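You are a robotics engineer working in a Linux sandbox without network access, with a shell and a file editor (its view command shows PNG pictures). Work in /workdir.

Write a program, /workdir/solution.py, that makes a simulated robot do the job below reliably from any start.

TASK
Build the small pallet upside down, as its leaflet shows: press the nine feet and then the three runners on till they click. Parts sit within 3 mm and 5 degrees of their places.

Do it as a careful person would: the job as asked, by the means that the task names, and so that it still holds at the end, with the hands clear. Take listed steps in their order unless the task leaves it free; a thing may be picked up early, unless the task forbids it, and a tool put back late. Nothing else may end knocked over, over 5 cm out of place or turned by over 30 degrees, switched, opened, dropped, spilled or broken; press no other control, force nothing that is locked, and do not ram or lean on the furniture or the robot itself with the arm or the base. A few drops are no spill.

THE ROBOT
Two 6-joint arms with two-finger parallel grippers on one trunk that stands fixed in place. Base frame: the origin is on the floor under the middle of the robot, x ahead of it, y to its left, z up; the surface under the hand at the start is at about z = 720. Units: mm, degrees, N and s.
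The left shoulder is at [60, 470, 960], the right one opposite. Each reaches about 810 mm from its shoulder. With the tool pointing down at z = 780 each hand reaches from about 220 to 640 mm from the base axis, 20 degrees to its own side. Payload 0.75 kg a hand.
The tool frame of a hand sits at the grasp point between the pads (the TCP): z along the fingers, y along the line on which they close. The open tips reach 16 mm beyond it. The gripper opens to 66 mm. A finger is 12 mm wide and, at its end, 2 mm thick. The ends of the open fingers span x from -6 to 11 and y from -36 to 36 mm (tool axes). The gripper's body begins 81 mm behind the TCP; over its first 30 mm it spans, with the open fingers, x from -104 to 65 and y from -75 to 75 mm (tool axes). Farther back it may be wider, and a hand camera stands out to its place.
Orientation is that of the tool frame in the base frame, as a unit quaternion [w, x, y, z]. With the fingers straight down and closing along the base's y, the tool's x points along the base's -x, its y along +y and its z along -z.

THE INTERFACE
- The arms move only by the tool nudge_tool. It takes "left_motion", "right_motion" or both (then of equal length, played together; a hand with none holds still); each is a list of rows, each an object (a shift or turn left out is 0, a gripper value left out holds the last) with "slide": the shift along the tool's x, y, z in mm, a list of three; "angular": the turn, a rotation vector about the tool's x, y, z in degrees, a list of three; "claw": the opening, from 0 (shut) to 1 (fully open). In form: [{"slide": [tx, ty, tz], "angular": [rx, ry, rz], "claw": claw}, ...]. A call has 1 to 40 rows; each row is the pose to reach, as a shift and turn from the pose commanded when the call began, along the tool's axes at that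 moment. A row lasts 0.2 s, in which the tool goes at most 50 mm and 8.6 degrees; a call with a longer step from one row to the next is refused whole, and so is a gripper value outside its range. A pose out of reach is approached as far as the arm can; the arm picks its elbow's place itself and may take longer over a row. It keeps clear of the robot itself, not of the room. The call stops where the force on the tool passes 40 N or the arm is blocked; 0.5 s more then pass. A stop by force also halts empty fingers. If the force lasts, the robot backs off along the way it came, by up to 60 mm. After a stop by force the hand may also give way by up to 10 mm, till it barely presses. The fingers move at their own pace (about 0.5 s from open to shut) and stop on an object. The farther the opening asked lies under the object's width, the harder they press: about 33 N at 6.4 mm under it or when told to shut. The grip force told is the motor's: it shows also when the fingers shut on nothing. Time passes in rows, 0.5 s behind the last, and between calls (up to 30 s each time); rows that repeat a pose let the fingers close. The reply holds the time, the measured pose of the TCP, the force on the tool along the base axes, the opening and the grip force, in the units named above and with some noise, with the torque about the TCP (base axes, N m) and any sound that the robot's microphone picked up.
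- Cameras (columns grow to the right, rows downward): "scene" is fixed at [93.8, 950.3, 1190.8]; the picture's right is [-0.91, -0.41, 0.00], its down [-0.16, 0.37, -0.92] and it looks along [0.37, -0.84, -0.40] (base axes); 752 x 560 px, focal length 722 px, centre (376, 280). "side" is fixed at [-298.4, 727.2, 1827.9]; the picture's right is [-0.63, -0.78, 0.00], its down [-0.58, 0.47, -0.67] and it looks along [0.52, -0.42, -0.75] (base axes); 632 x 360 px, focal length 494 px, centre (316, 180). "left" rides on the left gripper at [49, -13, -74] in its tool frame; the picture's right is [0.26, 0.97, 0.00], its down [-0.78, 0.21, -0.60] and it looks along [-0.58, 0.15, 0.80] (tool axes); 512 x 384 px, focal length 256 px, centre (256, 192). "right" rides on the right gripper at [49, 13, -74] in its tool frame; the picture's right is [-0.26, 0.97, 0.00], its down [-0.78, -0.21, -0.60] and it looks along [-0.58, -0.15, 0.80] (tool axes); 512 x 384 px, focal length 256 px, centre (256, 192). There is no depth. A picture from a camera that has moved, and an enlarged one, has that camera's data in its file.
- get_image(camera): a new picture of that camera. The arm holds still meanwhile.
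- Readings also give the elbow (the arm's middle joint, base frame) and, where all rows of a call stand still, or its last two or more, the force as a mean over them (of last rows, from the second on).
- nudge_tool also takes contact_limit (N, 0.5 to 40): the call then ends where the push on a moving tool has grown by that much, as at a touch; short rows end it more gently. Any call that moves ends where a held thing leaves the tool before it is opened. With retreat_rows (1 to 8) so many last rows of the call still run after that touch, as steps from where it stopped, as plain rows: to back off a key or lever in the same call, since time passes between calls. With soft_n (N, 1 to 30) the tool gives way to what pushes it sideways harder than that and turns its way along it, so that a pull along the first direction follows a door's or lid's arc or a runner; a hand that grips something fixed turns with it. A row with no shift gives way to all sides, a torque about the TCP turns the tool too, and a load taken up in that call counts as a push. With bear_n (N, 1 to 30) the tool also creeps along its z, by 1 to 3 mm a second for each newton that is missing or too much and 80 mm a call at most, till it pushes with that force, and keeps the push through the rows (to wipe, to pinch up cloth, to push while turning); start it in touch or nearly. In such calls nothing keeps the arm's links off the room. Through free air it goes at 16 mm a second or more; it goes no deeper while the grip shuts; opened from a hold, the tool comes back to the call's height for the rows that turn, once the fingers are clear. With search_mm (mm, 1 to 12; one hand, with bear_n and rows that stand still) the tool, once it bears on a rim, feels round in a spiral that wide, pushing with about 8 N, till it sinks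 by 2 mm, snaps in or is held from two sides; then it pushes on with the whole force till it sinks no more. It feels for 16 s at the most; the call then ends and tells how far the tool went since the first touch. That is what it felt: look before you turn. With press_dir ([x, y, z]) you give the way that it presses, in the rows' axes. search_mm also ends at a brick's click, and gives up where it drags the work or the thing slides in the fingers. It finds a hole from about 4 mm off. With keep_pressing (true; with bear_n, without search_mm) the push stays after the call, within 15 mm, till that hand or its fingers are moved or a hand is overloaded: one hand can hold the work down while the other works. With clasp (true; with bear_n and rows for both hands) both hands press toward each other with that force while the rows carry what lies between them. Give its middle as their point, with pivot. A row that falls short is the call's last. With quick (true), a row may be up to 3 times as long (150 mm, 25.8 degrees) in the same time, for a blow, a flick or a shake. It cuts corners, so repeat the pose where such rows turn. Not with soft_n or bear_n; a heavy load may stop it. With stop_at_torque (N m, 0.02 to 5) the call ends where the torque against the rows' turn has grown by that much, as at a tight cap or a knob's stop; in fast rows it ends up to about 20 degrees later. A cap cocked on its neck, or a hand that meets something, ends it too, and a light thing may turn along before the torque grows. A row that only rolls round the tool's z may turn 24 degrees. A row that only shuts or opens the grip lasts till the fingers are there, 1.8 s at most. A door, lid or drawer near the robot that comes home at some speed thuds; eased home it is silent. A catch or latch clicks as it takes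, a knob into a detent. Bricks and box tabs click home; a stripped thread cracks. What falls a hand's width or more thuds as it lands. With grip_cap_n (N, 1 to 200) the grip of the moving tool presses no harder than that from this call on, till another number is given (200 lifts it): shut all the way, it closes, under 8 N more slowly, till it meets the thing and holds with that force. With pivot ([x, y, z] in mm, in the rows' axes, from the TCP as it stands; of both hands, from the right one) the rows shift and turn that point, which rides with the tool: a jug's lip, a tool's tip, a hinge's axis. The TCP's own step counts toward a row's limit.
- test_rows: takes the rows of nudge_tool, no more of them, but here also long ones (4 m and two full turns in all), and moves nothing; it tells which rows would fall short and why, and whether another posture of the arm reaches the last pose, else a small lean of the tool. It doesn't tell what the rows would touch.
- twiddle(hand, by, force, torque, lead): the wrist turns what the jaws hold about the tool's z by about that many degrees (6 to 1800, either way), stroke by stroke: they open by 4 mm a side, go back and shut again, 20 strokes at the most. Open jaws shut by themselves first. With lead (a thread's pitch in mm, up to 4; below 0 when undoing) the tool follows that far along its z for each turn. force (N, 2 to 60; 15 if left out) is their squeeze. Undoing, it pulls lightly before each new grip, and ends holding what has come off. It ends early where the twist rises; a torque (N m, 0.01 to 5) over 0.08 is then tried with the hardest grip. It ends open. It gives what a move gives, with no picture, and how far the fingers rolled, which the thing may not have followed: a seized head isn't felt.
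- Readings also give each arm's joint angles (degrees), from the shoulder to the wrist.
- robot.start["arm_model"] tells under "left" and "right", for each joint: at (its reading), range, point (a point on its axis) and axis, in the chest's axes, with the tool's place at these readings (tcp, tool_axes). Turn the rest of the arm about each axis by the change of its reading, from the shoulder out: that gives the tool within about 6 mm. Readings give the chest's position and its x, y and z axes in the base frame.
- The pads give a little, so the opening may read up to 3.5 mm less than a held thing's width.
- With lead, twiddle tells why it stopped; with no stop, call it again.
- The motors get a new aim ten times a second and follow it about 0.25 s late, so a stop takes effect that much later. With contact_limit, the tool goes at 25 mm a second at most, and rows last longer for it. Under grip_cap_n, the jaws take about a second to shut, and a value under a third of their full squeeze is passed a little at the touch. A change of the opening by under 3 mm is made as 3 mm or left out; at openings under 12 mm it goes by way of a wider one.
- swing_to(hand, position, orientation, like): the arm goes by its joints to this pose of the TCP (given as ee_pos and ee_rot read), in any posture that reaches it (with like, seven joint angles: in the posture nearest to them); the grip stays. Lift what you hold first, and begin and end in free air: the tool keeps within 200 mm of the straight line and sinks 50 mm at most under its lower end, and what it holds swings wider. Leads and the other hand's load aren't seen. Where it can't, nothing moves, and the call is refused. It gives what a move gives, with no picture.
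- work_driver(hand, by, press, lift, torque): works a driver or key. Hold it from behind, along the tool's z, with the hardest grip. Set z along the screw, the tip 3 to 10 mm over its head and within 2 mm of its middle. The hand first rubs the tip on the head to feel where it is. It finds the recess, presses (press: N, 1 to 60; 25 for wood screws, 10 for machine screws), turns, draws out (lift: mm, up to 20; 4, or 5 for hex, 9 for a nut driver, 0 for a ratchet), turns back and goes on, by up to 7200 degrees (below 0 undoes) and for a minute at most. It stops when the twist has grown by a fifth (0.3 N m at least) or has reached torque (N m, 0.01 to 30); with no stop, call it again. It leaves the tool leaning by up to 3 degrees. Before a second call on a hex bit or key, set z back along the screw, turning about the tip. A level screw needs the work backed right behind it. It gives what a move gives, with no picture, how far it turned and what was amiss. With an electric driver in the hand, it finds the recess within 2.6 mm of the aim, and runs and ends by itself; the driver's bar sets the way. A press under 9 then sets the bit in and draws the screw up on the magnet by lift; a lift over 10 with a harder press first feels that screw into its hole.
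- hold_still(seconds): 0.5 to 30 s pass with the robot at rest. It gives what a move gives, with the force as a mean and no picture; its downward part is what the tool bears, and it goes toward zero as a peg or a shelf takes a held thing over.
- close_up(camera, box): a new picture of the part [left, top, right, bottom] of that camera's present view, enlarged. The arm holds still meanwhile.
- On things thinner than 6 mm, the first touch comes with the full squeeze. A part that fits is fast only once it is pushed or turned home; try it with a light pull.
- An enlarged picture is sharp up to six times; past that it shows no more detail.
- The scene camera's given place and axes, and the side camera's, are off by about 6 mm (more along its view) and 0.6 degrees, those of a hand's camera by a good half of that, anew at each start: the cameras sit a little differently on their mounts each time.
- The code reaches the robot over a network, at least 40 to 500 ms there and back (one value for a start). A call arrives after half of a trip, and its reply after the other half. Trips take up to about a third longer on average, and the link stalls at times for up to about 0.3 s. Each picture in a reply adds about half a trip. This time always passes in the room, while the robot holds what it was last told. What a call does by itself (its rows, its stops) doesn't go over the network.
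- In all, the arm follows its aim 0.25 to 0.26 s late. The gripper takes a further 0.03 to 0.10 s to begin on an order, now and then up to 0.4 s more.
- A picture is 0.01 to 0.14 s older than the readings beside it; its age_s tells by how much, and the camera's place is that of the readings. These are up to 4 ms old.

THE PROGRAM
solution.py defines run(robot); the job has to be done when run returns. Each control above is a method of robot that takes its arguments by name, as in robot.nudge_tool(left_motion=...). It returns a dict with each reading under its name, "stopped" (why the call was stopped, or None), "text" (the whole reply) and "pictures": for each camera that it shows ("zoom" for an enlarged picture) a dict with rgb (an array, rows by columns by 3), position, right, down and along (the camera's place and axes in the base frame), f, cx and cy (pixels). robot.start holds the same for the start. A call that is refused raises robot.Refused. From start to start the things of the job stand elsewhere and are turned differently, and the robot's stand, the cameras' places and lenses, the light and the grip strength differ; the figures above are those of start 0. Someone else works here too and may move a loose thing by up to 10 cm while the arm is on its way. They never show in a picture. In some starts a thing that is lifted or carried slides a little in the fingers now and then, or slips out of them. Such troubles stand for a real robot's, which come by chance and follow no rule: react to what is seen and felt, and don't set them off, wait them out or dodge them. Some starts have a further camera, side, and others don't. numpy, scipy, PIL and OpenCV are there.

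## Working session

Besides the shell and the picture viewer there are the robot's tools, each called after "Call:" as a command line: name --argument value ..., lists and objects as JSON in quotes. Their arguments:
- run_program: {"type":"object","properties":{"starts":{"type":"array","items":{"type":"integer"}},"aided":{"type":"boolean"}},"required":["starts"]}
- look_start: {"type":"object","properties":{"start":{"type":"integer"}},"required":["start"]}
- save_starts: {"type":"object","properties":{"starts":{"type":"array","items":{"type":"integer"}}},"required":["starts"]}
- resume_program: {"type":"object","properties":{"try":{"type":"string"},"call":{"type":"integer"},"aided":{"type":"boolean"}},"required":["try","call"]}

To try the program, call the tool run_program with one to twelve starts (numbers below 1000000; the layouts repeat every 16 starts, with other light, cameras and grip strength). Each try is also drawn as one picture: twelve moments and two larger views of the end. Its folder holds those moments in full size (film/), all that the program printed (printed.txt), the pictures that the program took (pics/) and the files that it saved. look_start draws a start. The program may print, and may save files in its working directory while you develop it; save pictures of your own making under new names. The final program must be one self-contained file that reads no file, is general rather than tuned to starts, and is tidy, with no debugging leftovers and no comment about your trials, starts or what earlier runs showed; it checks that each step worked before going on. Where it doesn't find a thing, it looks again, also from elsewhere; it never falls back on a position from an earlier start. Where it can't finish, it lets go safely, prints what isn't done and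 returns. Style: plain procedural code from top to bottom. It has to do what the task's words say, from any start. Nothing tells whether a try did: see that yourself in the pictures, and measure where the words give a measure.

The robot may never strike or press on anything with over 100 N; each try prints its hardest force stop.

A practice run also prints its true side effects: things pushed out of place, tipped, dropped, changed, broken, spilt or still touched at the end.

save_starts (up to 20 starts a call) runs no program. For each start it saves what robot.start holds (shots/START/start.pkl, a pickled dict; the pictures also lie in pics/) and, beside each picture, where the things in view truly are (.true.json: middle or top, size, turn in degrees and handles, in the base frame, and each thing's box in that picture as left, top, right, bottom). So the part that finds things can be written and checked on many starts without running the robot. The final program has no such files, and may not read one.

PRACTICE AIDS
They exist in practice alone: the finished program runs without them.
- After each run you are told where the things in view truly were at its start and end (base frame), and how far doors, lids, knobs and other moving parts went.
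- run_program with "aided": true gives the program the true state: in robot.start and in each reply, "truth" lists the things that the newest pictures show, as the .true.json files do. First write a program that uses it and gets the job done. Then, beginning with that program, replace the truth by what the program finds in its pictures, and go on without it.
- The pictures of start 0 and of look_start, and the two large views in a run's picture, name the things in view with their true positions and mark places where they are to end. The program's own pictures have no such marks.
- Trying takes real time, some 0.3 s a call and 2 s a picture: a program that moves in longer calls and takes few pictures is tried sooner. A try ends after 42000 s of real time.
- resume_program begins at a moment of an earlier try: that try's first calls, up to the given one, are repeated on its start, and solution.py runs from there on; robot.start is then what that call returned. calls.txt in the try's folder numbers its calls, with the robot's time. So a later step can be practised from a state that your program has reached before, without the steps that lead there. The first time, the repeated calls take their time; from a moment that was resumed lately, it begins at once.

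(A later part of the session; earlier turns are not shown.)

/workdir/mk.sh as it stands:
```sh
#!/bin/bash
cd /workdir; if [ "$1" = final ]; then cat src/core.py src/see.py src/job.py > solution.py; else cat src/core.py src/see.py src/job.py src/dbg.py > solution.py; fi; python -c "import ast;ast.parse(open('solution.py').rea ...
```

```bash
cd /workdir && sed -n 1,300p src/job.py
```

```text
# ---------------------------------------------------------------- planning

def goal_at(shape, place, axes, on_the_deck, cost=0.0, seat=False):
    """A pose for a part, in the deck's axes or the base's; a seat is one where the part is pressed home."""
    return {"shape": shape, "place": np.array(place, float), "axes": axes,
            "on_deck": on_the_deck, "cost": cost, "seat": seat}


def part_at(goal):
    deck = world["deck"] if goal["on_deck"] else np.zeros(3)
    return {"shape": goal["shape"], "place": on_deck(deck, *goal["place"]), "axes": about_z(deck[2]) @ goal["axes"]}


def goal_of(part):
    """The goal that a part fills where it lies."""
    if floor_under(part["place"]) < RIB_Z:
        return goal_at(part["shape"], part["place"], part["axes"], False)
    return goal_at(part["shape"], in_deck(part["place"]), about_z(-world["deck"][2]) @ part["axes"], True)


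def hold(shape, point, tilt, roll=0.0, back=0.0, claw=1.0, cost=0.0, side=np.eye(3)):
    """A way to hold a part at one of its points, from a side, given as the part's pose in the tool's axes."""
    axes = (side @ pointing(0.0, tilt) @ about_z(roll)).T
    width = 44.5 if shape is FOOT else 47.0 if abs(axes[1, 1]) > 0.5 else 29.0
    return {"shape": shape, "place": back * UP - axes @ point, "axes": axes, "claw": claw, "width": width, "cost": cost}


STANDING_HOLDS = [hold(FOOT, [0, 0, 14], tilt, cost=0.4 * tilt) for tilt in range(10, 56, 5)]
RAISING_HOLDS = [hold(FOOT, [0, 0, 8], 50, back=back, cost=1.5 * back) for back in (0, 3)]
LYING_HOLDS = [hold(FOOT, [0, 0, 8], tilt, roll, back, 0.9, 0.3 * abs(tilt - 90) + 1.5 * back)
               for tilt in range(50, 141, 10) for roll in (0, 180) for back in (2, 6, 10)]
RUNNER_HOLDS = [hold(RUNNER, [x, 0, z], tilt, claw=0.92, cost=0.4 * tilt - 0.5 * x + 5 * (z + 3))
                for tilt in range(12, 37, 4) for x in (0, -12, -24) for z in (-3, 5)]
PEGS_UP_HOLDS = [hold(RUNNER, [0, 0, -19], tilt, claw=0.92, cost=0.4 * tilt, side=PEGS_UP) for tilt in range(12, 37, 4)]
PEG_HOLDS = [hold(RUNNER, [0, 0, -22], 48, roll, 7.5, 0.8, side=PEGS_UP @ about_z(90)) for roll in (0, 180)]

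# Places on the deck where one hand can leave a part for the other: a foot in a cell, a runner's pegs on cross ribs.
FOOT_STOPS = [goal_at(FOOT, [-59.15, y, 762], np.eye(3), True) for y in (-105, -63, 63, 105)]
RUNNER_STOPS = [goal_at(RUNNER, [-34.5, side * y, RIB_Z + 26], about_z(side * yaw), True,
                        0.2 * abs(y - 84) + 0.5 * abs(yaw))
                for side in (-1, 1)
                for y, yaw in ((62, 0), (72, 0), (84, 0), (96, 0), (106, 0), (72, 10), (84, 10), (96, -10))]
PEGS_UP_STOPS = [dict(stop, place=stop["place"] - 26 * UP, axes=stop["axes"] @ PEGS_UP) for stop in RUNNER_STOPS]
LYING_STOPS = [goal_at(FOOT, [-59.15, y, RIB_Z + 23], about_z(yaw) @ about_y(90), True)
               for y in (-84, -60, 60, 84) for yaw in (0, 180)]


def gap_to(part, points):
    local = (points - part["place"]) @ part["axes"]
    if part["shape"] is FOOT:
        beyond = np.c_[np.hypot(local[:, 0], local[:, 1]) - 23, np.abs(local[:, 2]) - 32]
    else:
        beyond = np.abs(local + 13 * UP) - [144, 24, 13]
    return (np.linalg.norm(np.maximum(beyond, 0), axis=1) + np.minimum(beyond.max(1), 0)).min()


def pose_cost(hand, place, axes, points, parts):
    """How poor a tool pose is: near the arm's limits, with a straight wrist, or close to other things."""
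    reach = max(reach_of(hand, place, axes), reach_of(hand, place - 40 * axes[:, 2], axes))
    if reach > 602:
        return IMPOSSIBLE
    q, drawn_back = joints_for(hand, place, axes), joints_for(hand, place - 80 * axes[:, 2], axes)
    wrist = place - (HAND_LENGTH + 80) * axes[:, 2] - true_shoulder(hand)
    cost = 0.03 * max(reach - 560, 0) ** 2 + 0.05 * max(240 - np.hypot(*wrist[:2]), 140 - wrist[0], 0) ** 2
    cost += 0.1 * max(28 - q[4], 0) ** 2 + 0.1 * (abs(q[3]) + abs(q[5])) + 20 * abs(axes[2, 1])
    cost += (np.maximum(np.maximum(JOINT_LOW - q, q - JOINT_HIGH) + 10, 0) ** 2).sum()
    cost += (np.maximum(np.maximum(JOINT_LOW - drawn_back, drawn_back - JOINT_HIGH) + 6, 0) ** 2).sum()
    cost += 0.5 * max(np.abs(q - drawn_back)[3:].max() - 30, 0)
    cost += sum(60 for p, a in world["failed"] if np.linalg.norm(p - place) < 25 and np.trace(a.T @ axes) > 2.9)
    points = points @ axes.T + place
    gaps = [(points[:, 2] - floor_under(points)).min()]
    gaps += [gap_to(part, points) for part in parts if np.linalg.norm(part["place"] - place) < 280]
    x, y, z = in_deck(points[points[:, 2] > 775]).T
    into_leaflet = np.where(np.abs(y - 50) < 250, x - 175 - 0.5 * (z - TABLE_Z), 0).max(initial=0)
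    return cost + into_leaflet + sum(0.3 * max(10 - gap, 0) ** 2 + 10 * max(1 - gap, 0) for gap in gaps)


def tool_pose(load, part, spin):
    axes = part["axes"] @ about_z(spin) @ load["axes"].T
    return part["place"] - axes @ load["place"], axes


def best_spin(hand, load, part, others):
    """The cost of the best way to have a held part in a pose, and its turn about the part's own axis."""
    points, choices = hand_points(66 * load["claw"]), [(IMPOSSIBLE, 0)]
    for spin in range(0, 360, 10 if part["shape"] is FOOT else 180):
        place, axes = tool_pose(load, part, spin)
        if axes[2, 2] < -0.55:
            choices.append((pose_cost(hand, place, axes, points, others), spin))
    return min(choices)


def seated_parts():
    return [part_at(seat) for seat in world["fitted"]]


def parts_besides(part):
    return [other for other in world["loose"] if other is not part] + seated_parts()


def plan(hand, part, holds, goals, others):
    """The cheapest of these holds and goals for one hand."""
    best = {"cost": IMPOSSIBLE}
    for load in holds:
        cost, spin = best_spin(hand, load, part, others)
        for goal in goals:
            total = cost + load["cost"] + goal["cost"]
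            if total < best["cost"]:
                total += best_spin(hand, load, part_at(goal), others)[0]
            if total < best["cost"]:
                best = {"cost": total, "hand": hand, "load": load, "spin": spin, "goal": goal, "holds": holds}
    return best


def cheapest(plans):
    return min(plans, key=lambda choice: choice["cost"])


def bench_goals(others, height, attitudes):
    """Poses on the places of the tray that have been cleared."""
    spots = [np.r_[spot, TRAY_Z + height] for spot in world["bench"]]
    spots = [spot for spot in spots if all(gap_to(other, spot[None]) > 38 for other in others)]
    return [goal_at(FOOT, spot, axes, False, 0.1 * np.linalg.norm(spot[:2] - np.mean(world["bench"], 0)))
            for spot in spots for axes in attitudes]


def is_vacant(pose, part):
    """Whether a part in this pose would keep clear of the other loose ones."""
    points = np.vstack(pose["shape"]) @ pose["axes"].T + pose["place"]
    return all(gap_to(other, points) > 8 for other in world["loose"] if other is not part)


def route_to_seat(part, seat, others):
    """The next move of an upright part: to its seat, or to a stop where the other hand takes it over."""
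    holds, stops = (STANDING_HOLDS, FOOT_STOPS) if part["shape"] is FOOT else (RUNNER_HOLDS, RUNNER_STOPS)
    stops = [stop for stop in stops if is_vacant(part_at(stop), part)]
    plans = [plan(hand, part, holds, [seat], others) for hand in SIDE]
    if cheapest(plans)["cost"] > 40:
        for hand, second in (("left", "right"), ("right", "left")):
            goals = [dict(stop, cost=stop["cost"] + 15 + plan(second, part_at(stop), holds, [seat], others)["cost"])
                     for stop in stops]
            plans.append(plan(hand, part, holds, goals, others))
    return cheapest(plans)


def route_to_upright(foot, others):
    """The next move of a fallen foot: onto its peg, or to a place where it lies handier for that."""
    raising = plan("left", foot, RAISING_HOLDS, bench_goals(others, 32, [np.eye(3)]), others)
    if raising["cost"] < 55:
        return raising
    goals = bench_goals(others, 23, [about_z(yaw) @ about_y(93) for yaw in range(0, 360, 30)])
    for goal in goals:
        goal["cost"] += best_spin("left", RAISING_HOLDS[-1], part_at(goal), others)[0]
    laying = plan("left", foot, LYING_HOLDS, sorted(goals, key=lambda goal: goal["cost"])[:12], others)
    if laying["cost"] < FEASIBLE or floor_under(foot["place"]) < RIB_Z:
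        return cheapest([raising, dict(laying, cost=laying["cost"] + 10)])
    goals = [dict(stop, cost=plan("left", part_at(stop), LYING_HOLDS[::3], [stop], others)["cost"])
             for stop in LYING_STOPS]
    return plan("right", foot, LYING_HOLDS, goals, others)


def rack_goals(runner, rolls):
    """Vacant poses for a runner, rolled about its length, on the places of its tray."""
    goals = []
    for spot, yaw in world["rack"]:
        off_middle = np.linalg.norm(spot - np.mean([other for other, _ in world["rack"]], 0))
        for swing, roll in [(swing, roll) for swing in (0, -20, 20) for roll in rolls]:
            pose = on_tray(spot, about_z(yaw + swing) @ turn([roll, 0, 0]))
            goals.append(goal_at(RUNNER, pose["place"], pose["axes"], False, 0.2 * (off_middle + abs(swing))))
    return [goal for goal in goals if is_vacant(part_at(goal), runner)]


def route_to_side(runner, others):
    """The next move of a runner with its pegs up: onto its side by a peg, or to a place with more room for that."""
    rolling = plan("right", runner, PEG_HOLDS, rack_goals(runner, (-82, 82)), others)
    goals = rack_goals(runner, [180])
    for goal in goals:
        goal["cost"] += 10 + min(best_spin("right", load, part_at(goal), others)[0] for load in PEG_HOLDS)
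    best = cheapest([dict(rolling, cost=1.5 * rolling["cost"]), plan("right", runner, PEGS_UP_HOLDS, goals, others)])
    if best["cost"] < FEASIBLE or floor_under(runner["place"]) < RIB_Z:
        return best
    goals = [dict(stop, cost=plan("right", part_at(stop), PEGS_UP_HOLDS, [stop], others)["cost"])
             for stop in PEGS_UP_STOPS if is_vacant(part_at(stop), runner)]
    return cheapest([best, plan("left", runner, PEGS_UP_HOLDS, goals, others)])


def next_move(seat):
    """The loose part to take next for a seat, and the plan for it; parts on the deck go first, fallen ones last."""
    parts = [part for part in world["loose"] if part["shape"] is seat["shape"]]
    onward = np.array([1, 0.2, 0] if seat["shape"] is FOOT else [0, -1, 0])
    parts.sort(key=lambda part: (floor_under(part["place"]) < RIB_Z, not is_standing(part), part["place"] @ onward))
    choices = []
    for part in parts:
        others = parts_besides(part)
        if part["shape"] is FOOT and not is_standing(part):
            choices.append(dict(route_to_upright(part, others), part=part))
        elif part["axes"][2, 2] < 0:
            choices.append(dict(route_to_side(part, others), part=part))
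        else:
            choices.append(dict(route_to_seat(part, seat, others), part=part))
        if choices[-1]["cost"] < FEASIBLE:
            break
    if not choices or cheapest(choices)["cost"] > 2 * FEASIBLE:
        raise Mishap("no part for the next seat is in sight and within reach")
    return cheapest(choices)


# ---------------------------------------------------------------- looking round

# Where a hand looks from: place from the deck's middle (y toward the hand's side), height and tilt.
FOOT_STATIONS = [(-150, 260, 950, -15), (-150, 420, 950, -15), (-10, 430, 950, -12), (110, 380, 940, 0),
                 (110, 220, 940, 5), (-10, 250, 950, -12)]
RUNNER_STATIONS = [(-90, 300, 960, -15), (-60, 400, 960, -15)]
DECK_STATIONS = [(-170, 110, 950, -10), (-30, 130, 950, -5), (-70, 20, 940, 10), (-190, 0, 950, -5)]


def look_from(robot, hand, station, jitter=0.0):
    x, y, z, tilt = station
    place = on_deck(world["deck"], x + jitter, SIDE[hand] * y - jitter, z)
    axes = pointing(bearing(hand, place), tilt)
    travel(robot, hand, within_reach(hand, place, axes, 570.0), axes)
    return look(robot, hand)


def use_hand(robot, hand):
    """Takes the other hand out of the way."""
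    park(robot, "right" if hand == "left" else "left")


def find_deck(robot, hand):
    for station in DECK_STATIONS:
        view = look_from(robot, hand, station)
        fit = locate_from_deck(view, 140, 30)
        if fit:
            swing = view["axes"] @ fit["axes"].T
            world["deck"] = np.r_[(view["place"] - swing @ (fit["place"] - DECK_Z * UP))[:2], heading(swing[:, 0])]
            return
    raise Trouble("the deck can't be found")


def survey(robot, shape, expected):
    """Finds the loose parts of a kind: on and around their tray and, if some are missing, on the deck as well."""
    hand, stations = ("left", FOOT_STATIONS) if shape is FOOT else ("right", RUNNER_STATIONS)
    other = "right" if hand == "left" else "left"
    views, jitter = [], 25.0 * (world["surveys"] % 3) * (-1) ** world["surveys"]
    world["surveys"] += 1
    for eye, places in ((hand, stations), (hand, DECK_STATIONS), (other, DECK_STATIONS)):
        use_hand(robot, eye)
        views += [look_from(robot, eye, station, jitter) for station in places]
        if places is DECK_STATIONS and not follow_deck(views[-3], 0.0, 0.0, seated_parts()):
            find_deck(robot, eye)
        low, high = (-260, 620) if places is DECK_STATIONS else (120, 620)
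        centre = world["deck"][:2] + [40, SIDE[hand] * (low + high) / 2]
        if shape is FOOT:
            found = find_feet(views, centre, 300, (high - low) / 2, seated_parts(), expected)
        else:
            found = [runner for runner in find_runners(views, centre, 300, (high - low) / 2)
                     if all(np.linalg.norm(runner["place"] - other["place"]) > 20 for other in seated_parts())]
        world["loose"] = sorted(found, key=lambda part: -part["score"])[:expected]
        if count_sure(found) >= expected:
            break


def sight_pose(hand, part):
    """A tool pose from which the hand's camera sees a part well."""
    if part["shape"] is RUNNER:
        axes = pointing(wrap(heading(part["axes"][:, 0]), 180), 0)
        return within_reach(hand, part["place"] + axes @ [120, 0, -160], axes, 575.0), axes
    for tilt in range(5, 41, 5):
        axes = pointing(bearing(hand, part["place"]), tilt)
        place = part["place"] + axes @ [12, 0, -108]
        place[2] = max(place[2], 858.0)
        if reach_of(hand, place, axes) < 572:
            break
    return within_reach(hand, place, axes), axes


def refit(views, part):
    return refit_foot(views, part, (4, 3, 2, 1.5)) if part["shape"] is FOOT else refit_runner(views, part)


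def inspect(robot, hand, part, claw=None):
    """Looks at a part from close by and renews its pose; gives the view."""
    travel(robot, hand, *sight_pose(hand, part), claw)
    view = look(robot, hand)
    if part["shape"] is FOOT:
        guesses = [part]
        if not is_standing(part):
            guesses = [resting_at(part["place"], np.eye(3))]
            guesses += [dict(part, axes=about_z(yaw) @ part["axes"]) for yaw in (0, -15, 15, -30, 30, 180)]
        seen = match_foot([view], guesses, 15)
    else:
        seen = way_up([view], refit_runner([view], part, WIDE_REACHES))
    if seen["score"] < 0.45:
        raise Mishap("a part is not where it was")
    part.update(seen)
    return view
```

```bash
cd /workdir && sed -n 301,560p src/job.py; cat src/dbg.py
```

```text
# ---------------------------------------------------------------- handling parts

def take(robot, choice):
    """Picks up the chosen part, unless a close look shows that it needs another plan."""
    hand, part = choice["hand"], choice["part"]
    seemed_standing = is_standing(part)
    use_hand(robot, hand)
    first_view = inspect(robot, hand, part, 1.0)
    if is_standing(part) != seemed_standing:
        return
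    choice = plan(hand, part, choice["holds"], [choice["goal"]], parts_besides(part))
    if choice["cost"] > 2 * FEASIBLE:
        raise Mishap("a part can't be gripped where it lies")
    load = choice["load"]
    place, axes = tool_pose(load, part, choice["spin"])
    world["failed"].append((place, axes))
    travel(robot, hand, place - 80 * axes[:, 2], axes, load["claw"])
    move(robot, hand, place - 55 * axes[:, 2], axes)
    view = look(robot, hand)
    part.update(refit([first_view, view], part))
    seen = refit([view], part)
    if seen["score"] < 0.3 or np.linalg.norm(seen["place"] - part["place"]) > 8:
        raise Mishap("a part has moved")
    place, axes = tool_pose(load, part, choice["spin"])
    move(robot, hand, place - 28 * axes[:, 2], axes, 15.0)
    settle(robot, hand, place, axes, 2.0)
    set_claw(robot, hand, 0.0)
    if abs(arms[hand]["width"] - load["width"]) > 5:
        raise Mishap("the grip missed a part")
    world["failed"].pop()
    offset = (part["place"] - tool(hand)[0]) @ tool(hand)[1] * [1, 0, 1]
    pitch = turn_of(tool(hand)[1].T @ axes)[1]
    arms[hand]["load"] = dict(load, place=offset, axes=about_y(pitch) @ load["axes"], tries=0,
                              goal=choice["goal"], origin=goal_of(part), grasp=(place, axes))
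    world["loose"] = [other for other in world["loose"] if other is not part]


def tip_back(robot, runner):
    """Pushes a runner that leans or lies on its side over onto its pegs."""
    toward_pegs = -unit(runner["axes"][:, 2] * [1, 1, 0])
    touch, ways = runner["place"] + (20 * abs(runner["axes"][2, 1]) - 7) * UP, []
    for hand in SIDE:
        for tilt in range(0, 41, 10):
            axes = pointing(wrap(heading(runner["axes"][:, 0]), 180), tilt)
            for along in (0, -60, 60):
                middle = touch + along * runner["axes"][:, 0] - 16 * axes[:, 2]
                places = [middle + push * toward_pegs for push in (-25, 50)]
                cost = sum(pose_cost(hand, place, axes, hand_points(0), parts_besides(runner)) for place in places)
                ways.append({"cost": cost + 0.2 * abs(along), "hand": hand, "places": places, "axes": axes})
    way = cheapest(ways)
    if way["cost"] > 2 * FEASIBLE:
        raise Mishap("a runner that lies on its side can't be reached")
    hand, (first, last), axes = way["hand"], way["places"], way["axes"]
    use_hand(robot, hand)
    travel(robot, hand, first + 70 * UP, axes, 0.0)
    settle(robot, hand, first + 40 * UP, axes, 4.0)
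    settle(robot, hand, first, axes, 3.0)
    move(robot, hand, last, axes, 6.0, False)
    move(robot, hand, last + 70 * UP, axes, 20.0, False)
    raise Mishap("a runner had to be tipped back onto its pegs")


def held_part(hand):
    load, (place, axes) = arms[hand]["load"], tool(hand)
    return {"shape": load["shape"], "place": place + axes @ load["place"], "axes": axes @ load["axes"]}


def line_up(robot, hand, goal, spin):
    """Brings the held part just over a goal, looking at both on the way; gives the tool's pose at the goal."""
    load = arms[hand]["load"]
    place, axes = tool_pose(load, part_at(goal), spin)
    travel(robot, hand, within_reach(hand, np.r_[place[:2], max(place[2] + 60, 868)], axes, 592.0), axes)
    for height in (38.0, 20.0):
        view = look(robot, hand)
        seen = fit_load(view, load)
        if seen["score"] > 0.45:
            swing = np.linalg.norm(turn_of(seen["axes"] @ load["axes"].T))
            load.update(place=seen["place"], axes=seen["axes"])
            if swing > 15:
                raise Mishap("a part has turned in the fingers")
        if goal["on_deck"] and not follow_deck(view, *goal["place"][:2], parts_besides(None) + [held_part(hand)]):
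            before = world["deck"]
            find_deck(robot, hand)
            if np.abs(world["deck"] - before).max() > 3:
                raise Mishap("the deck has moved")
            travel(robot, hand, *view["tool"])
        place, axes = tool_pose(load, part_at(goal), spin)
        move(robot, hand, place + (height + 12) * UP, axes, 20.0)
        settle(robot, hand, place + height * UP, axes, 4.0 if height > 20 else 2.0)
    return place, axes


def press(robot, hand, place, axes, force):
    """Pushes the held part toward its seat and eases off in one call; gives how far it then stands over its seat."""
    seated = solve_joints(hand, arms[hand]["q"], place, axes)
    per_newton = np.degrees(np.degrees(chain(hand, seated)[2][:3].T @ -UP) / 1000 / JOINT_STIFFNESS)
    touching = seated + arms[hand]["bias"] + [0, 1.2, 0, 0, 0, 0]
    pushes = [force / 2] + [force] * 4 + [force / 2, 2]
    send(robot, hand, [chain(hand, touching + push * per_newton)[:2] for push in pushes])
    return tool(hand)[0][2] - place[2]


def let_go(robot, hand, claw=1.0):
    """Opens the fingers, centres them again if the hand springs aside, and draws them back."""
    arms[hand]["load"] = None
    place, axes = tool(hand)
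    set_claw(robot, hand, claw)
    if abs((tool(hand)[0] - place) @ axes[:, 1]) > 3:
        move(robot, hand, place, axes, 15.0)
    move(robot, hand, place - 55 * axes[:, 2], axes, 20.0, False)


def press_home(robot, hand, place, axes):
    """Presses harder step by step till the held part clicks; tells whether it did."""
    snaps = world["snaps"]
    for force in (11, 17, 23, 29, 35, 40, 46):
        height = press(robot, hand, place, axes, force)
        if world["snaps"] > snaps or height > 7:
            break
    if world["snaps"] > snaps and height > 2:
        press(robot, hand, place, axes, 29)
    arms[hand]["lead"][:] = 0
    send(robot, hand, [chain(hand, command_for(hand, arms[hand]["q"]) - JOINT_SAG)[:2]] * 2)
    return world["snaps"] > snaps


def set_down(robot, hand):
    """Lowers the held part step by step where it was taken from, till it touches, and lets it go."""
    place, axes = arms[hand]["load"]["grasp"]
    travel(robot, hand, place + 56 * UP, axes)
    for height in range(48, -9, -8):
        before = tool(hand)[0][2]
        move(robot, hand, place + height * UP, axes, 10.0, False)
        if height < 48 and before - tool(hand)[0][2] < 3:
            break
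    let_go(robot, hand, arms[hand]["load"]["claw"])


def deliver(robot, hand):
    """Puts the held part down at its goal, or presses it home if that is its seat; after two misses, puts it back."""
    load, snaps = arms[hand]["load"], world["snaps"]
    load["tries"] += 1
    for goal, most_tries in ((load["goal"], 2), (load["origin"], 3)):
        cost, spin = best_spin(hand, load, part_at(goal), parts_besides(None))
        if load["tries"] <= most_tries and cost < 2 * FEASIBLE:
            break
    else:
        set_down(robot, hand)
        raise Mishap("a part has been set down by feel")
    place, axes = line_up(robot, hand, goal, spin)
    move(robot, hand, place + (2.0 if goal["seat"] else -1.5) * UP, axes, 10.0, False)
    if goal["seat"] and world["snaps"] == snaps and not press_home(robot, hand, place, axes):
        raise Mishap("a part doesn't click into its seat")
    if not goal["seat"] and tool(hand)[0][2] > place[2] + 7:
        raise Mishap("a part doesn't go down into its place")
    part = part_at(goal)
    world["fitted" if goal["seat"] else "loose"].append(goal if goal["seat"] else part)
    let_go(robot, hand, 1.0 if goal["seat"] else load["claw"])
    if goal is load["origin"]:
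        raise Mishap("a part has been put back")
    if part["shape"] is RUNNER and abs(part["axes"][2, 1]) > 0.6:
        raise Mishap("a runner had to be rolled onto its side")
    if goal["seat"]:
        seen = refit([look(robot, hand)], part)
        if seen["score"] < 0.4 or np.linalg.norm(seen["place"] - part["place"]) > 8:
            try:
                inspect(robot, hand, part)
            except Mishap:
                world["fitted"].pop()
                raise


def fill_seat(robot, seat, remaining):
    """Moves parts until one is pressed into the seat; looks round again after whatever goes wrong."""
    count, mishaps, must_look = len(world["fitted"]), 0, not world["loose"]
    for _ in range(24):
        try:
            if not any(arm["load"] for arm in arms.values()):
                if must_look:
                    clear_hands(robot)
                    survey(robot, seat["shape"], remaining)
                    must_look = False
                    note_trays()
                for part in world["loose"]:
                    steepest = 0.3 if floor_under(part["place"]) < RIB_Z else 0.6
                    if part["shape"] is RUNNER and abs(part["axes"][2, 1]) > steepest:
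                        tip_back(robot, part)
                take(robot, next_move(seat))
            for hand, arm in arms.items():
                if arm["load"]:
                    deliver(robot, hand)
        except Mishap as mishap:
            print("trying again:", mishap)
            mishaps += 1
            must_look = not any(arm["load"] for arm in arms.values())
        if len(world["fitted"]) > count:
            return
        if mishaps >= 10:
            break
    raise Trouble("no part could be pressed into the next seat")


def note_trays():
    """Keeps the places where the parts first lay, for righting fallen ones later."""
    upright = [part for part in world["loose"] if is_standing(part)]
    if not world["bench"]:
        spots = np.array([part["place"][:2] for part in upright if part["shape"] is FOOT])
        world["bench"] = [0.8 * spot + 0.2 * spots.mean(0) for spot in spots]
    if not world["rack"]:
        world["rack"] = [(part["place"][:2], heading(part["axes"][:, 0])) for part in upright
                         if part["shape"] is RUNNER]


def clear_hands(robot):
    for hand in SIDE:
        if tool(hand)[0][2] < 835 or arms[hand]["width"] < 55:
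            let_go(robot, hand)


def stop_safely(robot):
    """Sets a held part down where it was taken from, and takes both hands away."""
    for hand, arm in arms.items():
        try:
            if arm["load"]:
                set_down(robot, hand)
        except Mishap as mishap:
            print(mishap)
    clear_hands(robot)
    for hand in SIDE:
        park(robot, hand)


def run(robot):
    set_up(robot)
    seats = [goal_at(FOOT, [x, y, FOOT_SEAT_Z], np.eye(3), True, seat=True) for x, y in SOCKETS]
    seats += [goal_at(RUNNER, [0, y, RUNNER_SEAT_Z], np.eye(3), True, seat=True) for y in (COLUMN_Y, 0, -COLUMN_Y)]
    try:
        for hand in ("left", "right"):
            use_hand(robot, hand)
            calibrate(robot, hand, hand == "right")
        for number, seat in enumerate(seats):
            world["loose"] = [part for part in world["loose"] if part["shape"] is seat["shape"]]
            fill_seat(robot, seat, sum(later["shape"] is seat["shape"] for later in seats[number:]))
        print("The pallet is built.")
    except (Trouble, Mishap, robot.Refused) as trouble:
        done = len(world["fitted"])
        print(f"Not finished ({trouble}): {max(9 - done, 0)} feet and {min(12 - done, 3)} runners are not pressed on.")
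    try:
        stop_safely(robot)
    except (Mishap, robot.Refused) as trouble:
        print("The hands could not be parked:", trouble)


import pickle, time
np.set_printoptions(precision=1,suppress=True,linewidth=170)
DBG={'n':0,'views':[],'t':0,'td':None}
LOGF=open('log.txt','w')
def L(*a): print(*a,file=LOGF,flush=True)
def err(hand,p,R):
    a,b=tool(hand); return np.r_[a-p,turn_of(b@R.T)]
def pack(view):
    v={k:x for k,x in view.items() if k in('place','axes','f','centre','q','width','tool')};v['jpg']=cv2.imencode('.png',view['rgb'].astype('u1'))[1];return v
def strip(p): return dict(p,shape='FOOT' if p['shape'] is FOOT else 'RUNNER',goal=None,origin=None,aimed=None)
def truth(robot,name,place):
    if 'truth' not in robot.start: return ''
    T=robot.get_image(camera='scene')['truth'];dk=[t for t in T if t['name']=='pallet deck']
    if not dk or DBG['td'] is None: return ''
    td,wd=DBG['td'];W=lambda p:on_deck(wd,*(about_z(-td[2])@(np.array(p)-[td[0],td[1],0])))
    ts=[t for t in T if t['name']==name]
    d=np.r_[W(dk[0]['centre'])[:2]-world['deck'][:2],wrap(dk[0]['yaw']+90-td[2]+wd[2]-world['deck'][2],180)]
    if not ts: return f'deckerr {d}'
    t=min(ts,key=lambda t:np.linalg.norm(W(t['centre'])-place))
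    return f"TRUE-est {W(t['centre'])+[0,0,13*(name=='pallet runner')]-place} tilt {t['tilt']} yaw {wrap(t['yaw']+90-td[2]+wd[2],180):.1f} deckerr {d}"
def nm(p): return 'pallet foot' if p['shape'] is FOOT else 'pallet runner'
_note=note
def note(r):
    DBG['t']=r.get('time');DBG['n']+=1;DBG['r']=r
    e=[l for l in r['text'].split('\n') if not l.startswith(('left_','right_','chest','time','left joints','right joints','stops so far'))]
    if e: L('      >>',DBG['n'],[x[:150] for x in e])
    return _note(r)
_look=look
def look(robot,hand):
    v=_look(robot,hand);k=len(DBG['views']);DBG['views'].append(k);DBG['n']+=1
    pickle.dump(dict(pack(v),hand=hand,deck=world['deck'],nfit=len(world['fitted']),loose=[strip(p) for p in world['loose']],load=arms[hand]['load'] and strip(arms[hand]['load'])),open(f'v{k:03d}.pkl','wb'));v['k']=k;return v
_cal=calibrate
def calibrate(robot,hand,k):
    _cal(robot,hand,k);L('calibrated',hand,arms[hand]['calibration'],world['deck'])
    if 'truth' in robot.start and hand=='left':
        dk=[t for t in robot.start['truth'] if t['name']=='pallet deck'][0];DBG['td']=(np.array(dk['centre'][:2]+[wrap(dk['yaw']+90,180)]),world['deck'].copy())
_survey=survey
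def survey(robot,shape,n):
    k=len(DBG['views']);_survey(robot,shape,n);L('survey views',k,len(DBG['views']),'expected',n,[f"{p['place'].round(0)} t{np.degrees(np.arccos(p['axes'][2,2])):.0f} {p['score']:.2f}" for p in world['loose']])
_next=next_move
def next_move(seat):
    t=time.process_time();c=_next(seat);g=c['goal']
    L(f"t={DBG['t']} call~{DBG['n']} SEAT {len(world['fitted'])} {c['hand']} {c['part']['place']} -> {g['place']} seat={g['seat']} cost {c['cost']:.0f} tilt {np.degrees(np.arccos(-c['load']['axes'][2,2])):.0f} cpu {time.process_time()-t:.1f}");return c
_refit=refit
def refit(views,part):
    s=_refit(views,part);L('   refit',[v['k'] for v in views],s['place']-part['place'],f"{s['score']:.2f}");return s
_inspect=inspect
def inspect(robot,hand,part,claw=None):
    p=part['place'].copy();v=_inspect(robot,hand,part,claw);L('   inspect',v['k'],part['place']-p,f"{part['score']:.2f}",truth(robot,nm(part),part['place']));return v
_settle=settle
def settle(robot,hand,p,R,tol):
    n=DBG['n'];_settle(robot,hand,p,R,tol);L('   settle',DBG['n']-n,err(hand,p,R),'q',arms[hand]['q'].round(0),f'reach {reach_of(hand,p,R):.0f}')
_take=take
def take(robot,c):
    _take(robot,c);a=arms[c['hand']];L('   took',a['width'],a['load'] and a['load']['place'])
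_fl=fit_load
def fit_load(view,load):
    s=_fl(view,load);L('   load',view['k'],s['place']-load['place'],turn_of(s['axes']@load['axes'].T),f"{s['score']:.2f}");return s
_fd=follow_deck
def follow_deck(view,x,y,parts):
    d=world['deck'].copy();ok=_fd(view,x,y,parts);L('   deck',ok,world['deck']-d,DBG['fit']);return ok
_fc=fit_camera_to_deck
def fit_camera_to_deck(*a):
    f=_fc(*a);DBG['fit']=(f['matches'],f['ring_matches'],round(float(f['share']),2));return f
_lu=line_up
def line_up(robot,hand,g,s):
    arms[hand]['load']['aimed']=g;r=_lu(robot,hand,g,s);ld=arms[hand]['load'];p,R=tool(hand);L('   lined',truth(robot,nm(ld),p+R@ld['place']));return r
_press=press
def press(robot,hand,p,R,u):
    e=err(hand,p,R);h=_press(robot,hand,p,R,u);L('   press',u,f'h {h:.1f} before',e[:3],'after',err(hand,p,R),DBG['r'][hand+'_wrist_force']);return h
_lg=let_go
def let_go(robot,hand,claw=1.0):
    ld=arms[hand]['load'];p,R=tool(hand);_lg(robot,hand,claw)
    if ld: L('   let go at',p+R@ld['place']-part_at(ld.get('aimed',ld['goal']))['place'],truth(robot,nm(ld),part_at(ld.get('aimed',ld['goal']))['place']))
_mi=Mishap.__init__
def mi(self,m): _mi(self,m);L('!!! MISHAP',m,'call~',DBG['n'],'view',len(DBG['views'])-1,'t',DBG['t'])
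Mishap.__init__=mi
_tr=travel
DBG['tm']=[]
def travel(robot,hand,p,R,claw=None):
    _tr(robot,hand,p,R,claw);m=np.linalg.norm(tool(hand)[0]-p);b=np.abs(arms[hand]['bias']-JOINT_SAG).max()
    if m>11 or b>1.8: L(f'   travel miss {m:.0f} bias {b:.1f}',hand)
_ra=renew_aim
def renew_aim(hand):
    L('   RENEW',hand,arms[hand]['bias']);_ra(hand)
_sc=set_claw
def set_claw(robot,hand,claw):
    p,R=tool(hand);_sc(robot,hand,claw)
    if claw>0: L('   spring',(tool(hand)[0]-p)@R)
```

Call:
resume_program --try "037_start222" --call 477 --aided true

```text
start 222: the program ran to its end; ended at 884 s after 76 calls; force stops 0; side effects: none; picture: runs/038_start222/film.png
truly, at the start (base frame, mm): pallet deck middle [445.0, 80.0, 733.0], turned -90.0 degrees; pallet foot middle [341.0, 500.0, 756.0], turned -93.0 degrees; pallet foot middle [338.0, 424.0, 756.0], turned -93.0 degrees; pallet foot middle [334.0, 348.0, 756.0], turned -93.0 degrees; pallet foot middle [429.0, 496.0, 756.0], turned -93.0 degrees; pallet foot middle [426.0, 420.0, 756.0], turned -93.0 degrees; pallet foot middle [422.0, 344.0, 756.0], turned -93.0 degrees; pallet foot middle [517.0, 492.0, 756.0], turned -93.0 degrees; pallet foot middle [514.0, 416.0, 756.0], turned -93.0 degrees; pallet foot middle [607.0, 381.0, 743.0], turned 49.0 degrees; pallet runner middle [408.0, -178.0, 737.0], turned -90.0 degrees; pallet runner middle [408.0, -256.0, 737.0], turned -90.0 degrees; pallet runner middle [408.0, -334.0, 737.0], turned -90.0 degrees; runner tray middle [408.0, -256.0, 724.0], turned -90.0 degrees; foot tray middle [426.0, 420.0, 725.0], turned -93.0 degrees; pallet leaflet middle [750.0, 103.0, 853.0], turned -89.0 degrees
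truly, at the end (base frame, mm): pallet deck middle [447.0, 79.0, 733.0], turned -90.0 degrees; pallet foot middle [565.0, 247.0, 766.0], turned -44.0 degrees; pallet foot middle [565.0, 79.0, 766.0], turned -32.0 degrees; pallet foot middle [565.0, -89.0, 766.0], turned -76.0 degrees; pallet foot middle [329.0, 78.0, 766.0], turned -119.0 degrees; pallet foot middle [447.0, 79.0, 766.0], turned -94.0 degrees; pallet foot middle [447.0, -89.0, 766.0], turned 106.0 degrees; pallet foot middle [329.0, -90.0, 766.0], turned -164.0 degrees; pallet foot middle [447.0, 247.0, 766.0], turned -74.0 degrees; pallet foot middle [329.0, 246.0, 766.0], turned -94.0 degrees; pallet runner middle [447.0, -89.0, 799.0], turned 90.0 degrees; pallet runner middle [447.0, 247.0, 799.0], turned -90.0 degrees; pallet runner middle [447.0, 79.0, 799.0], turned -90.0 degrees; foot tray middle [426.0, 420.0, 725.0], turned -93.0 degrees; runner tray middle [408.0, -256.0, 724.0], turned -90.0 degrees; left full carton flap middle [534.0, -605.0, 1122.0], turned to 243.0 degrees (shut 0.0, open 190.0)
truly, parts that move: left full carton flap turns from 0 (shut) to 190 (open) degrees: 243 at the start, 243 to 243 on the way, 243 at the end; barcode reader clear key slides from 0 (shut) to 2 (open) mm: -0 at the start, -0 to -0 on the way, -0 at the end
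trying again: a runner had to be rolled onto its side
trying again: a runner had to be tipped back onto its pegs
The pallet is built.
```

```bash
cd /workdir && cat runs/038_start222/log.txt | cut -c1-220
```

```text
   RENEW left [ 0.  -0.6  0.1  0.  -0.3  0. ]
   RENEW right [ 0.  -0.6  0.1  0.  -0.3  0. ]
survey views 0 2 expected 1 ['[ 382. -223.  724.] t180 0.93']
t=786.8 call~5 SEAT 11 right [ 381.9 -223.2  724.3] -> [ 375.7 -270.   749.7] seat=False cost 51 tilt 132 cpu 0.0
   inspect 2 [-0.3  0.4 -0.1] 0.91 TRUE-est [ 1.3 -1.5 25.8] tilt 180 yaw -2.6 deckerr [0. 0. 0.]
   refit [2, 3] [-0.1 -0.4  0.6] 0.93
   refit [3] [ 0.6  0.2 -0.1] 0.89
   settle 3 [ 1.6  2.2  3.7  0.4 -0.1  0.1] q [  17.   38.  115.   85.   44. -142.] reach 373
   took 29.0 [20.9  0.  23.2]
   load 4 [ 1.3  0.  -1.6] [ 0.4 -1.   0.3] 0.78
   settle 1 [ 0.2 -0.2 -1.1 -0.1 -0.1  0.1] q [  3.  33. 121.  78.  54.  32.] reach 350
   load 5 [ 0.2  0.  -0.6] [ 0.1 -0.3 -0. ] 0.79
   settle 1 [ 0.3  0.  -1.1  0.1 -0.   0. ] q [  3.  37. 120.  80.  53.  29.] reach 353
   lined TRUE-est [  0.2 -11.2   8.3] tilt 86 yaw -4.6 deckerr [0. 0. 0.]
   spring [-2.7  0.7  1.3]
   let go at [ 0.6 -0.2  2.5] TRUE-est [  0.6 -10.2  11.3] tilt 90 yaw -1.6 deckerr [0. 0. 0.]
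!!! MISHAP a runner had to be rolled onto its side call~ 26 view 5 t 822.7
   spring [ 0.1 -0.8 -0.7]
survey views 6 8 expected 1 ['[ 376. -266.  750.] t90 0.90']
   settle 1 [-1.5 -1.5  0.  -0.2  0.1  0.1] q [ 33.  26. 102.   5.  52.  34.] reach 427
   settle 1 [-0.3  0.1  0.4  0.  -0.2 -0.1] q [ 33.  31. 103.   5.  46.  34.] reach 423
!!! MISHAP a runner had to be tipped back onto its pegs call~ 37 view 7 t 845.4
   spring [-0.2 -0.3 -0.8]
survey views 8 10 expected 1 ['[ 377. -309.  750.] t0 0.93']
t=852.4 call~43 SEAT 11 right [ 376.6 -309.1  750.2] -> [   0. -168.  812.] seat=True cost 22 tilt 12 cpu 0.0
   inspect 10 [-2.8 -0.   0.3] 0.90 TRUE-est [ 1.7 -1.  -0.5] tilt 0 yaw -1.6 deckerr [0. 0. 0.]
   refit [10, 11] [-0.7 -0.  -0. ] 0.94
   refit [11] [ 0.3 -0.1 -0.3] 0.88
   settle 1 [-0.6  0.8  0.2 -0.  -0.1  0. ] q [ 28.  27. 121. -10.  22.  42.] reach 350
   took 47.2 [ 0.6 -0.  -3. ]
   load 12 [-0.4  0.5  0.8] [-0.5 -0.8  0.1] 0.83
   deck True [-0.3  0.1  0.1] (49, 0, 1.0)
   settle 1 [ 0.  -1.2 -2.8 -0.1  0.4 -0.1] q [46. 39. 73. -5. 61. 50.] reach 521
   load 13 [-0.3 -0.3  0.6] [-0.3 -0.3  0. ] 0.79
   deck True [ 0.1  0.3 -0. ] (40, 0, 1.0)
   settle 1 [-0.7  0.6  1.1  0.2 -0.2  0. ] q [46. 40. 73. -5. 59. 51.] reach 520
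   lined TRUE-est [ 1.7 -1.   0.9] tilt 1 yaw -1.6 deckerr [ 0.1 -0.3 -0. ]
   press 11 h 0.7 before [-1.   0.1  1. ] after [-0.9  0.2  0.7 -0.4  0.1  0. ] [-8.8, -8.6, 4.8]
      >> 61 ['heard: snap']
   press 17 h -1.1 before [-0.9  0.2  0.7] after [-1.3  0.2 -1.1 -0.2  0.2  0.1] [-7.9, -7.4, 5.1]
   spring [ 0.2 -1.2  0.1]
   let go at [-1.3  0.2 -0.9] TRUE-est [ 0.  -0.3  0. ] tilt 0 yaw -1.6 deckerr [ 0.1 -0.3 -0. ]
   refit [14] [ 3.1 -0.2 -0.2] 0.85
```

View /workdir/runs/038_start222/film.png

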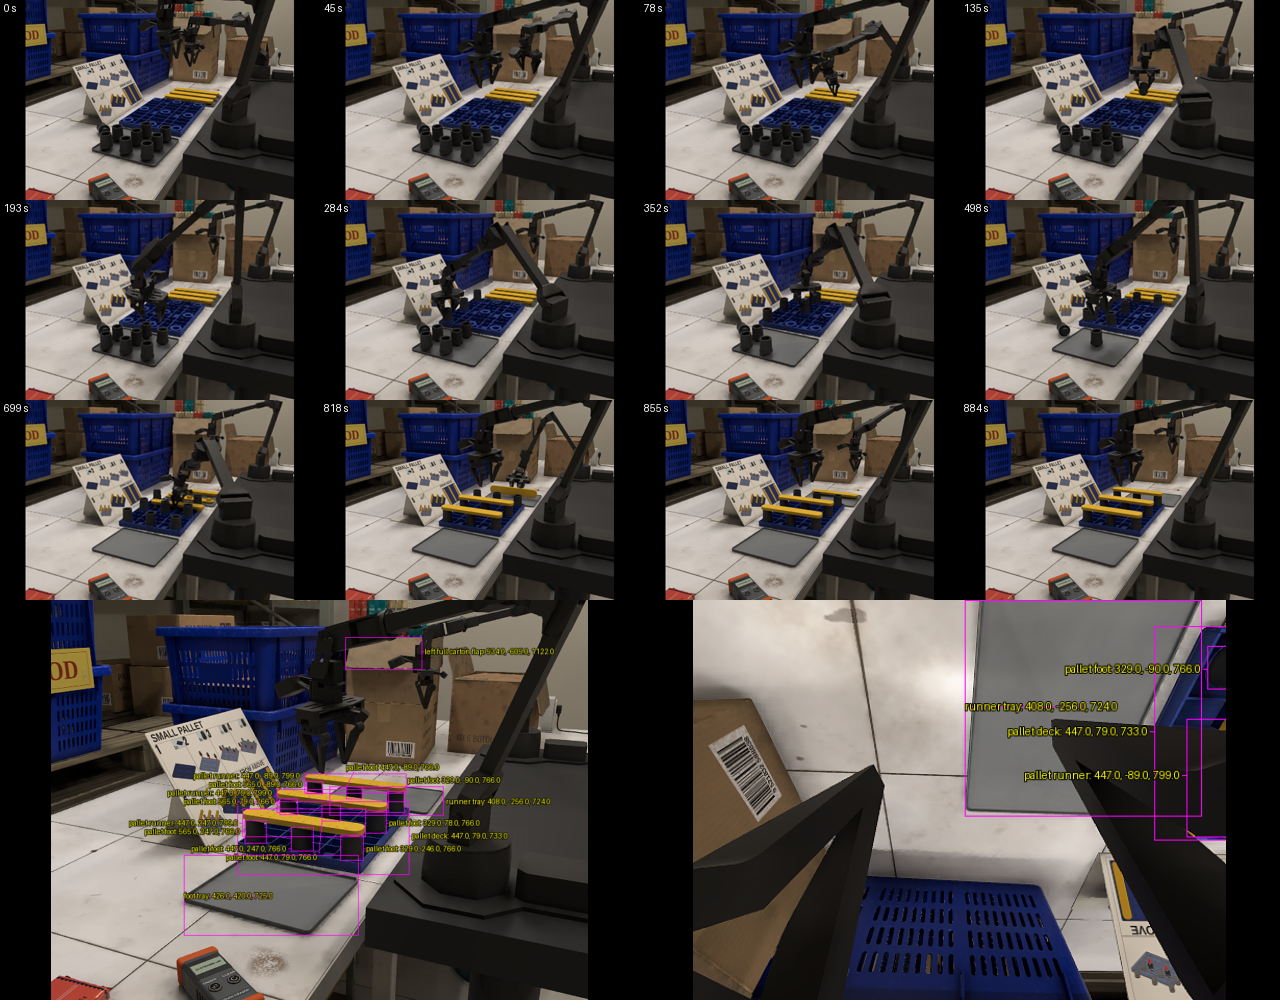

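```bash
cd /workdir && rm -rf src_v24 && cp -r src src_v24 && ./mk.sh final && awk 'length>120{print FILENAME": "FNR": "length}' solution.py; python - <<'E'
import ast,re
src=open('solution.py').read();t=ast.parse(src)
names=[n.name for n in t.body if isinstance(n,(ast.FunctionDef,ast.ClassDef))]+[x.id for n in t.body if isinstance(n,ast.Assign) for x in n.targets if isinstance(x,ast.Name)]
for n in names:
    if len(re.findall(r'\b'+n+r'\b',src))<2: print('unused',n)
for f in [n for n in ast.walk(t) if isinstance(n,ast.FunctionDef)]:
    loads={x.id for x in ast.walk(f) if isinstance(x,ast.Name) and isinstance(x.ctx,ast.Load)}
    stores={x.id for x in ast.walk(f) if isinstance(x,ast.Name) and isinstance(x.ctx,ast.Store)}|{a.arg for a in f.args.args}
    for s in stores-loads-{'_'}: print('unused local',f.name,s)
E
python -m pyflakes solution.py 2>/dev/null; wc -l solution.py; grep -n "print(" solution.py; rm -rf runs/*/pics; df -h . | tail -1
```

```text
unused run
1621 solution.py
649:                print("looking from where the hand is:", mishap)
1563:            print("trying again:", mishap)
1597:            print(mishap)
1614:        print("The pallet is built.")
1617:        print(f"Not finished ({trouble}): {max(9 - done, 0)} feet and {min(12 - done, 3)} runners are not pressed on.")
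1621:        print("The hands could not be parked:", trouble)
/dev/vda        252G  4.0G   78G   5% /
```

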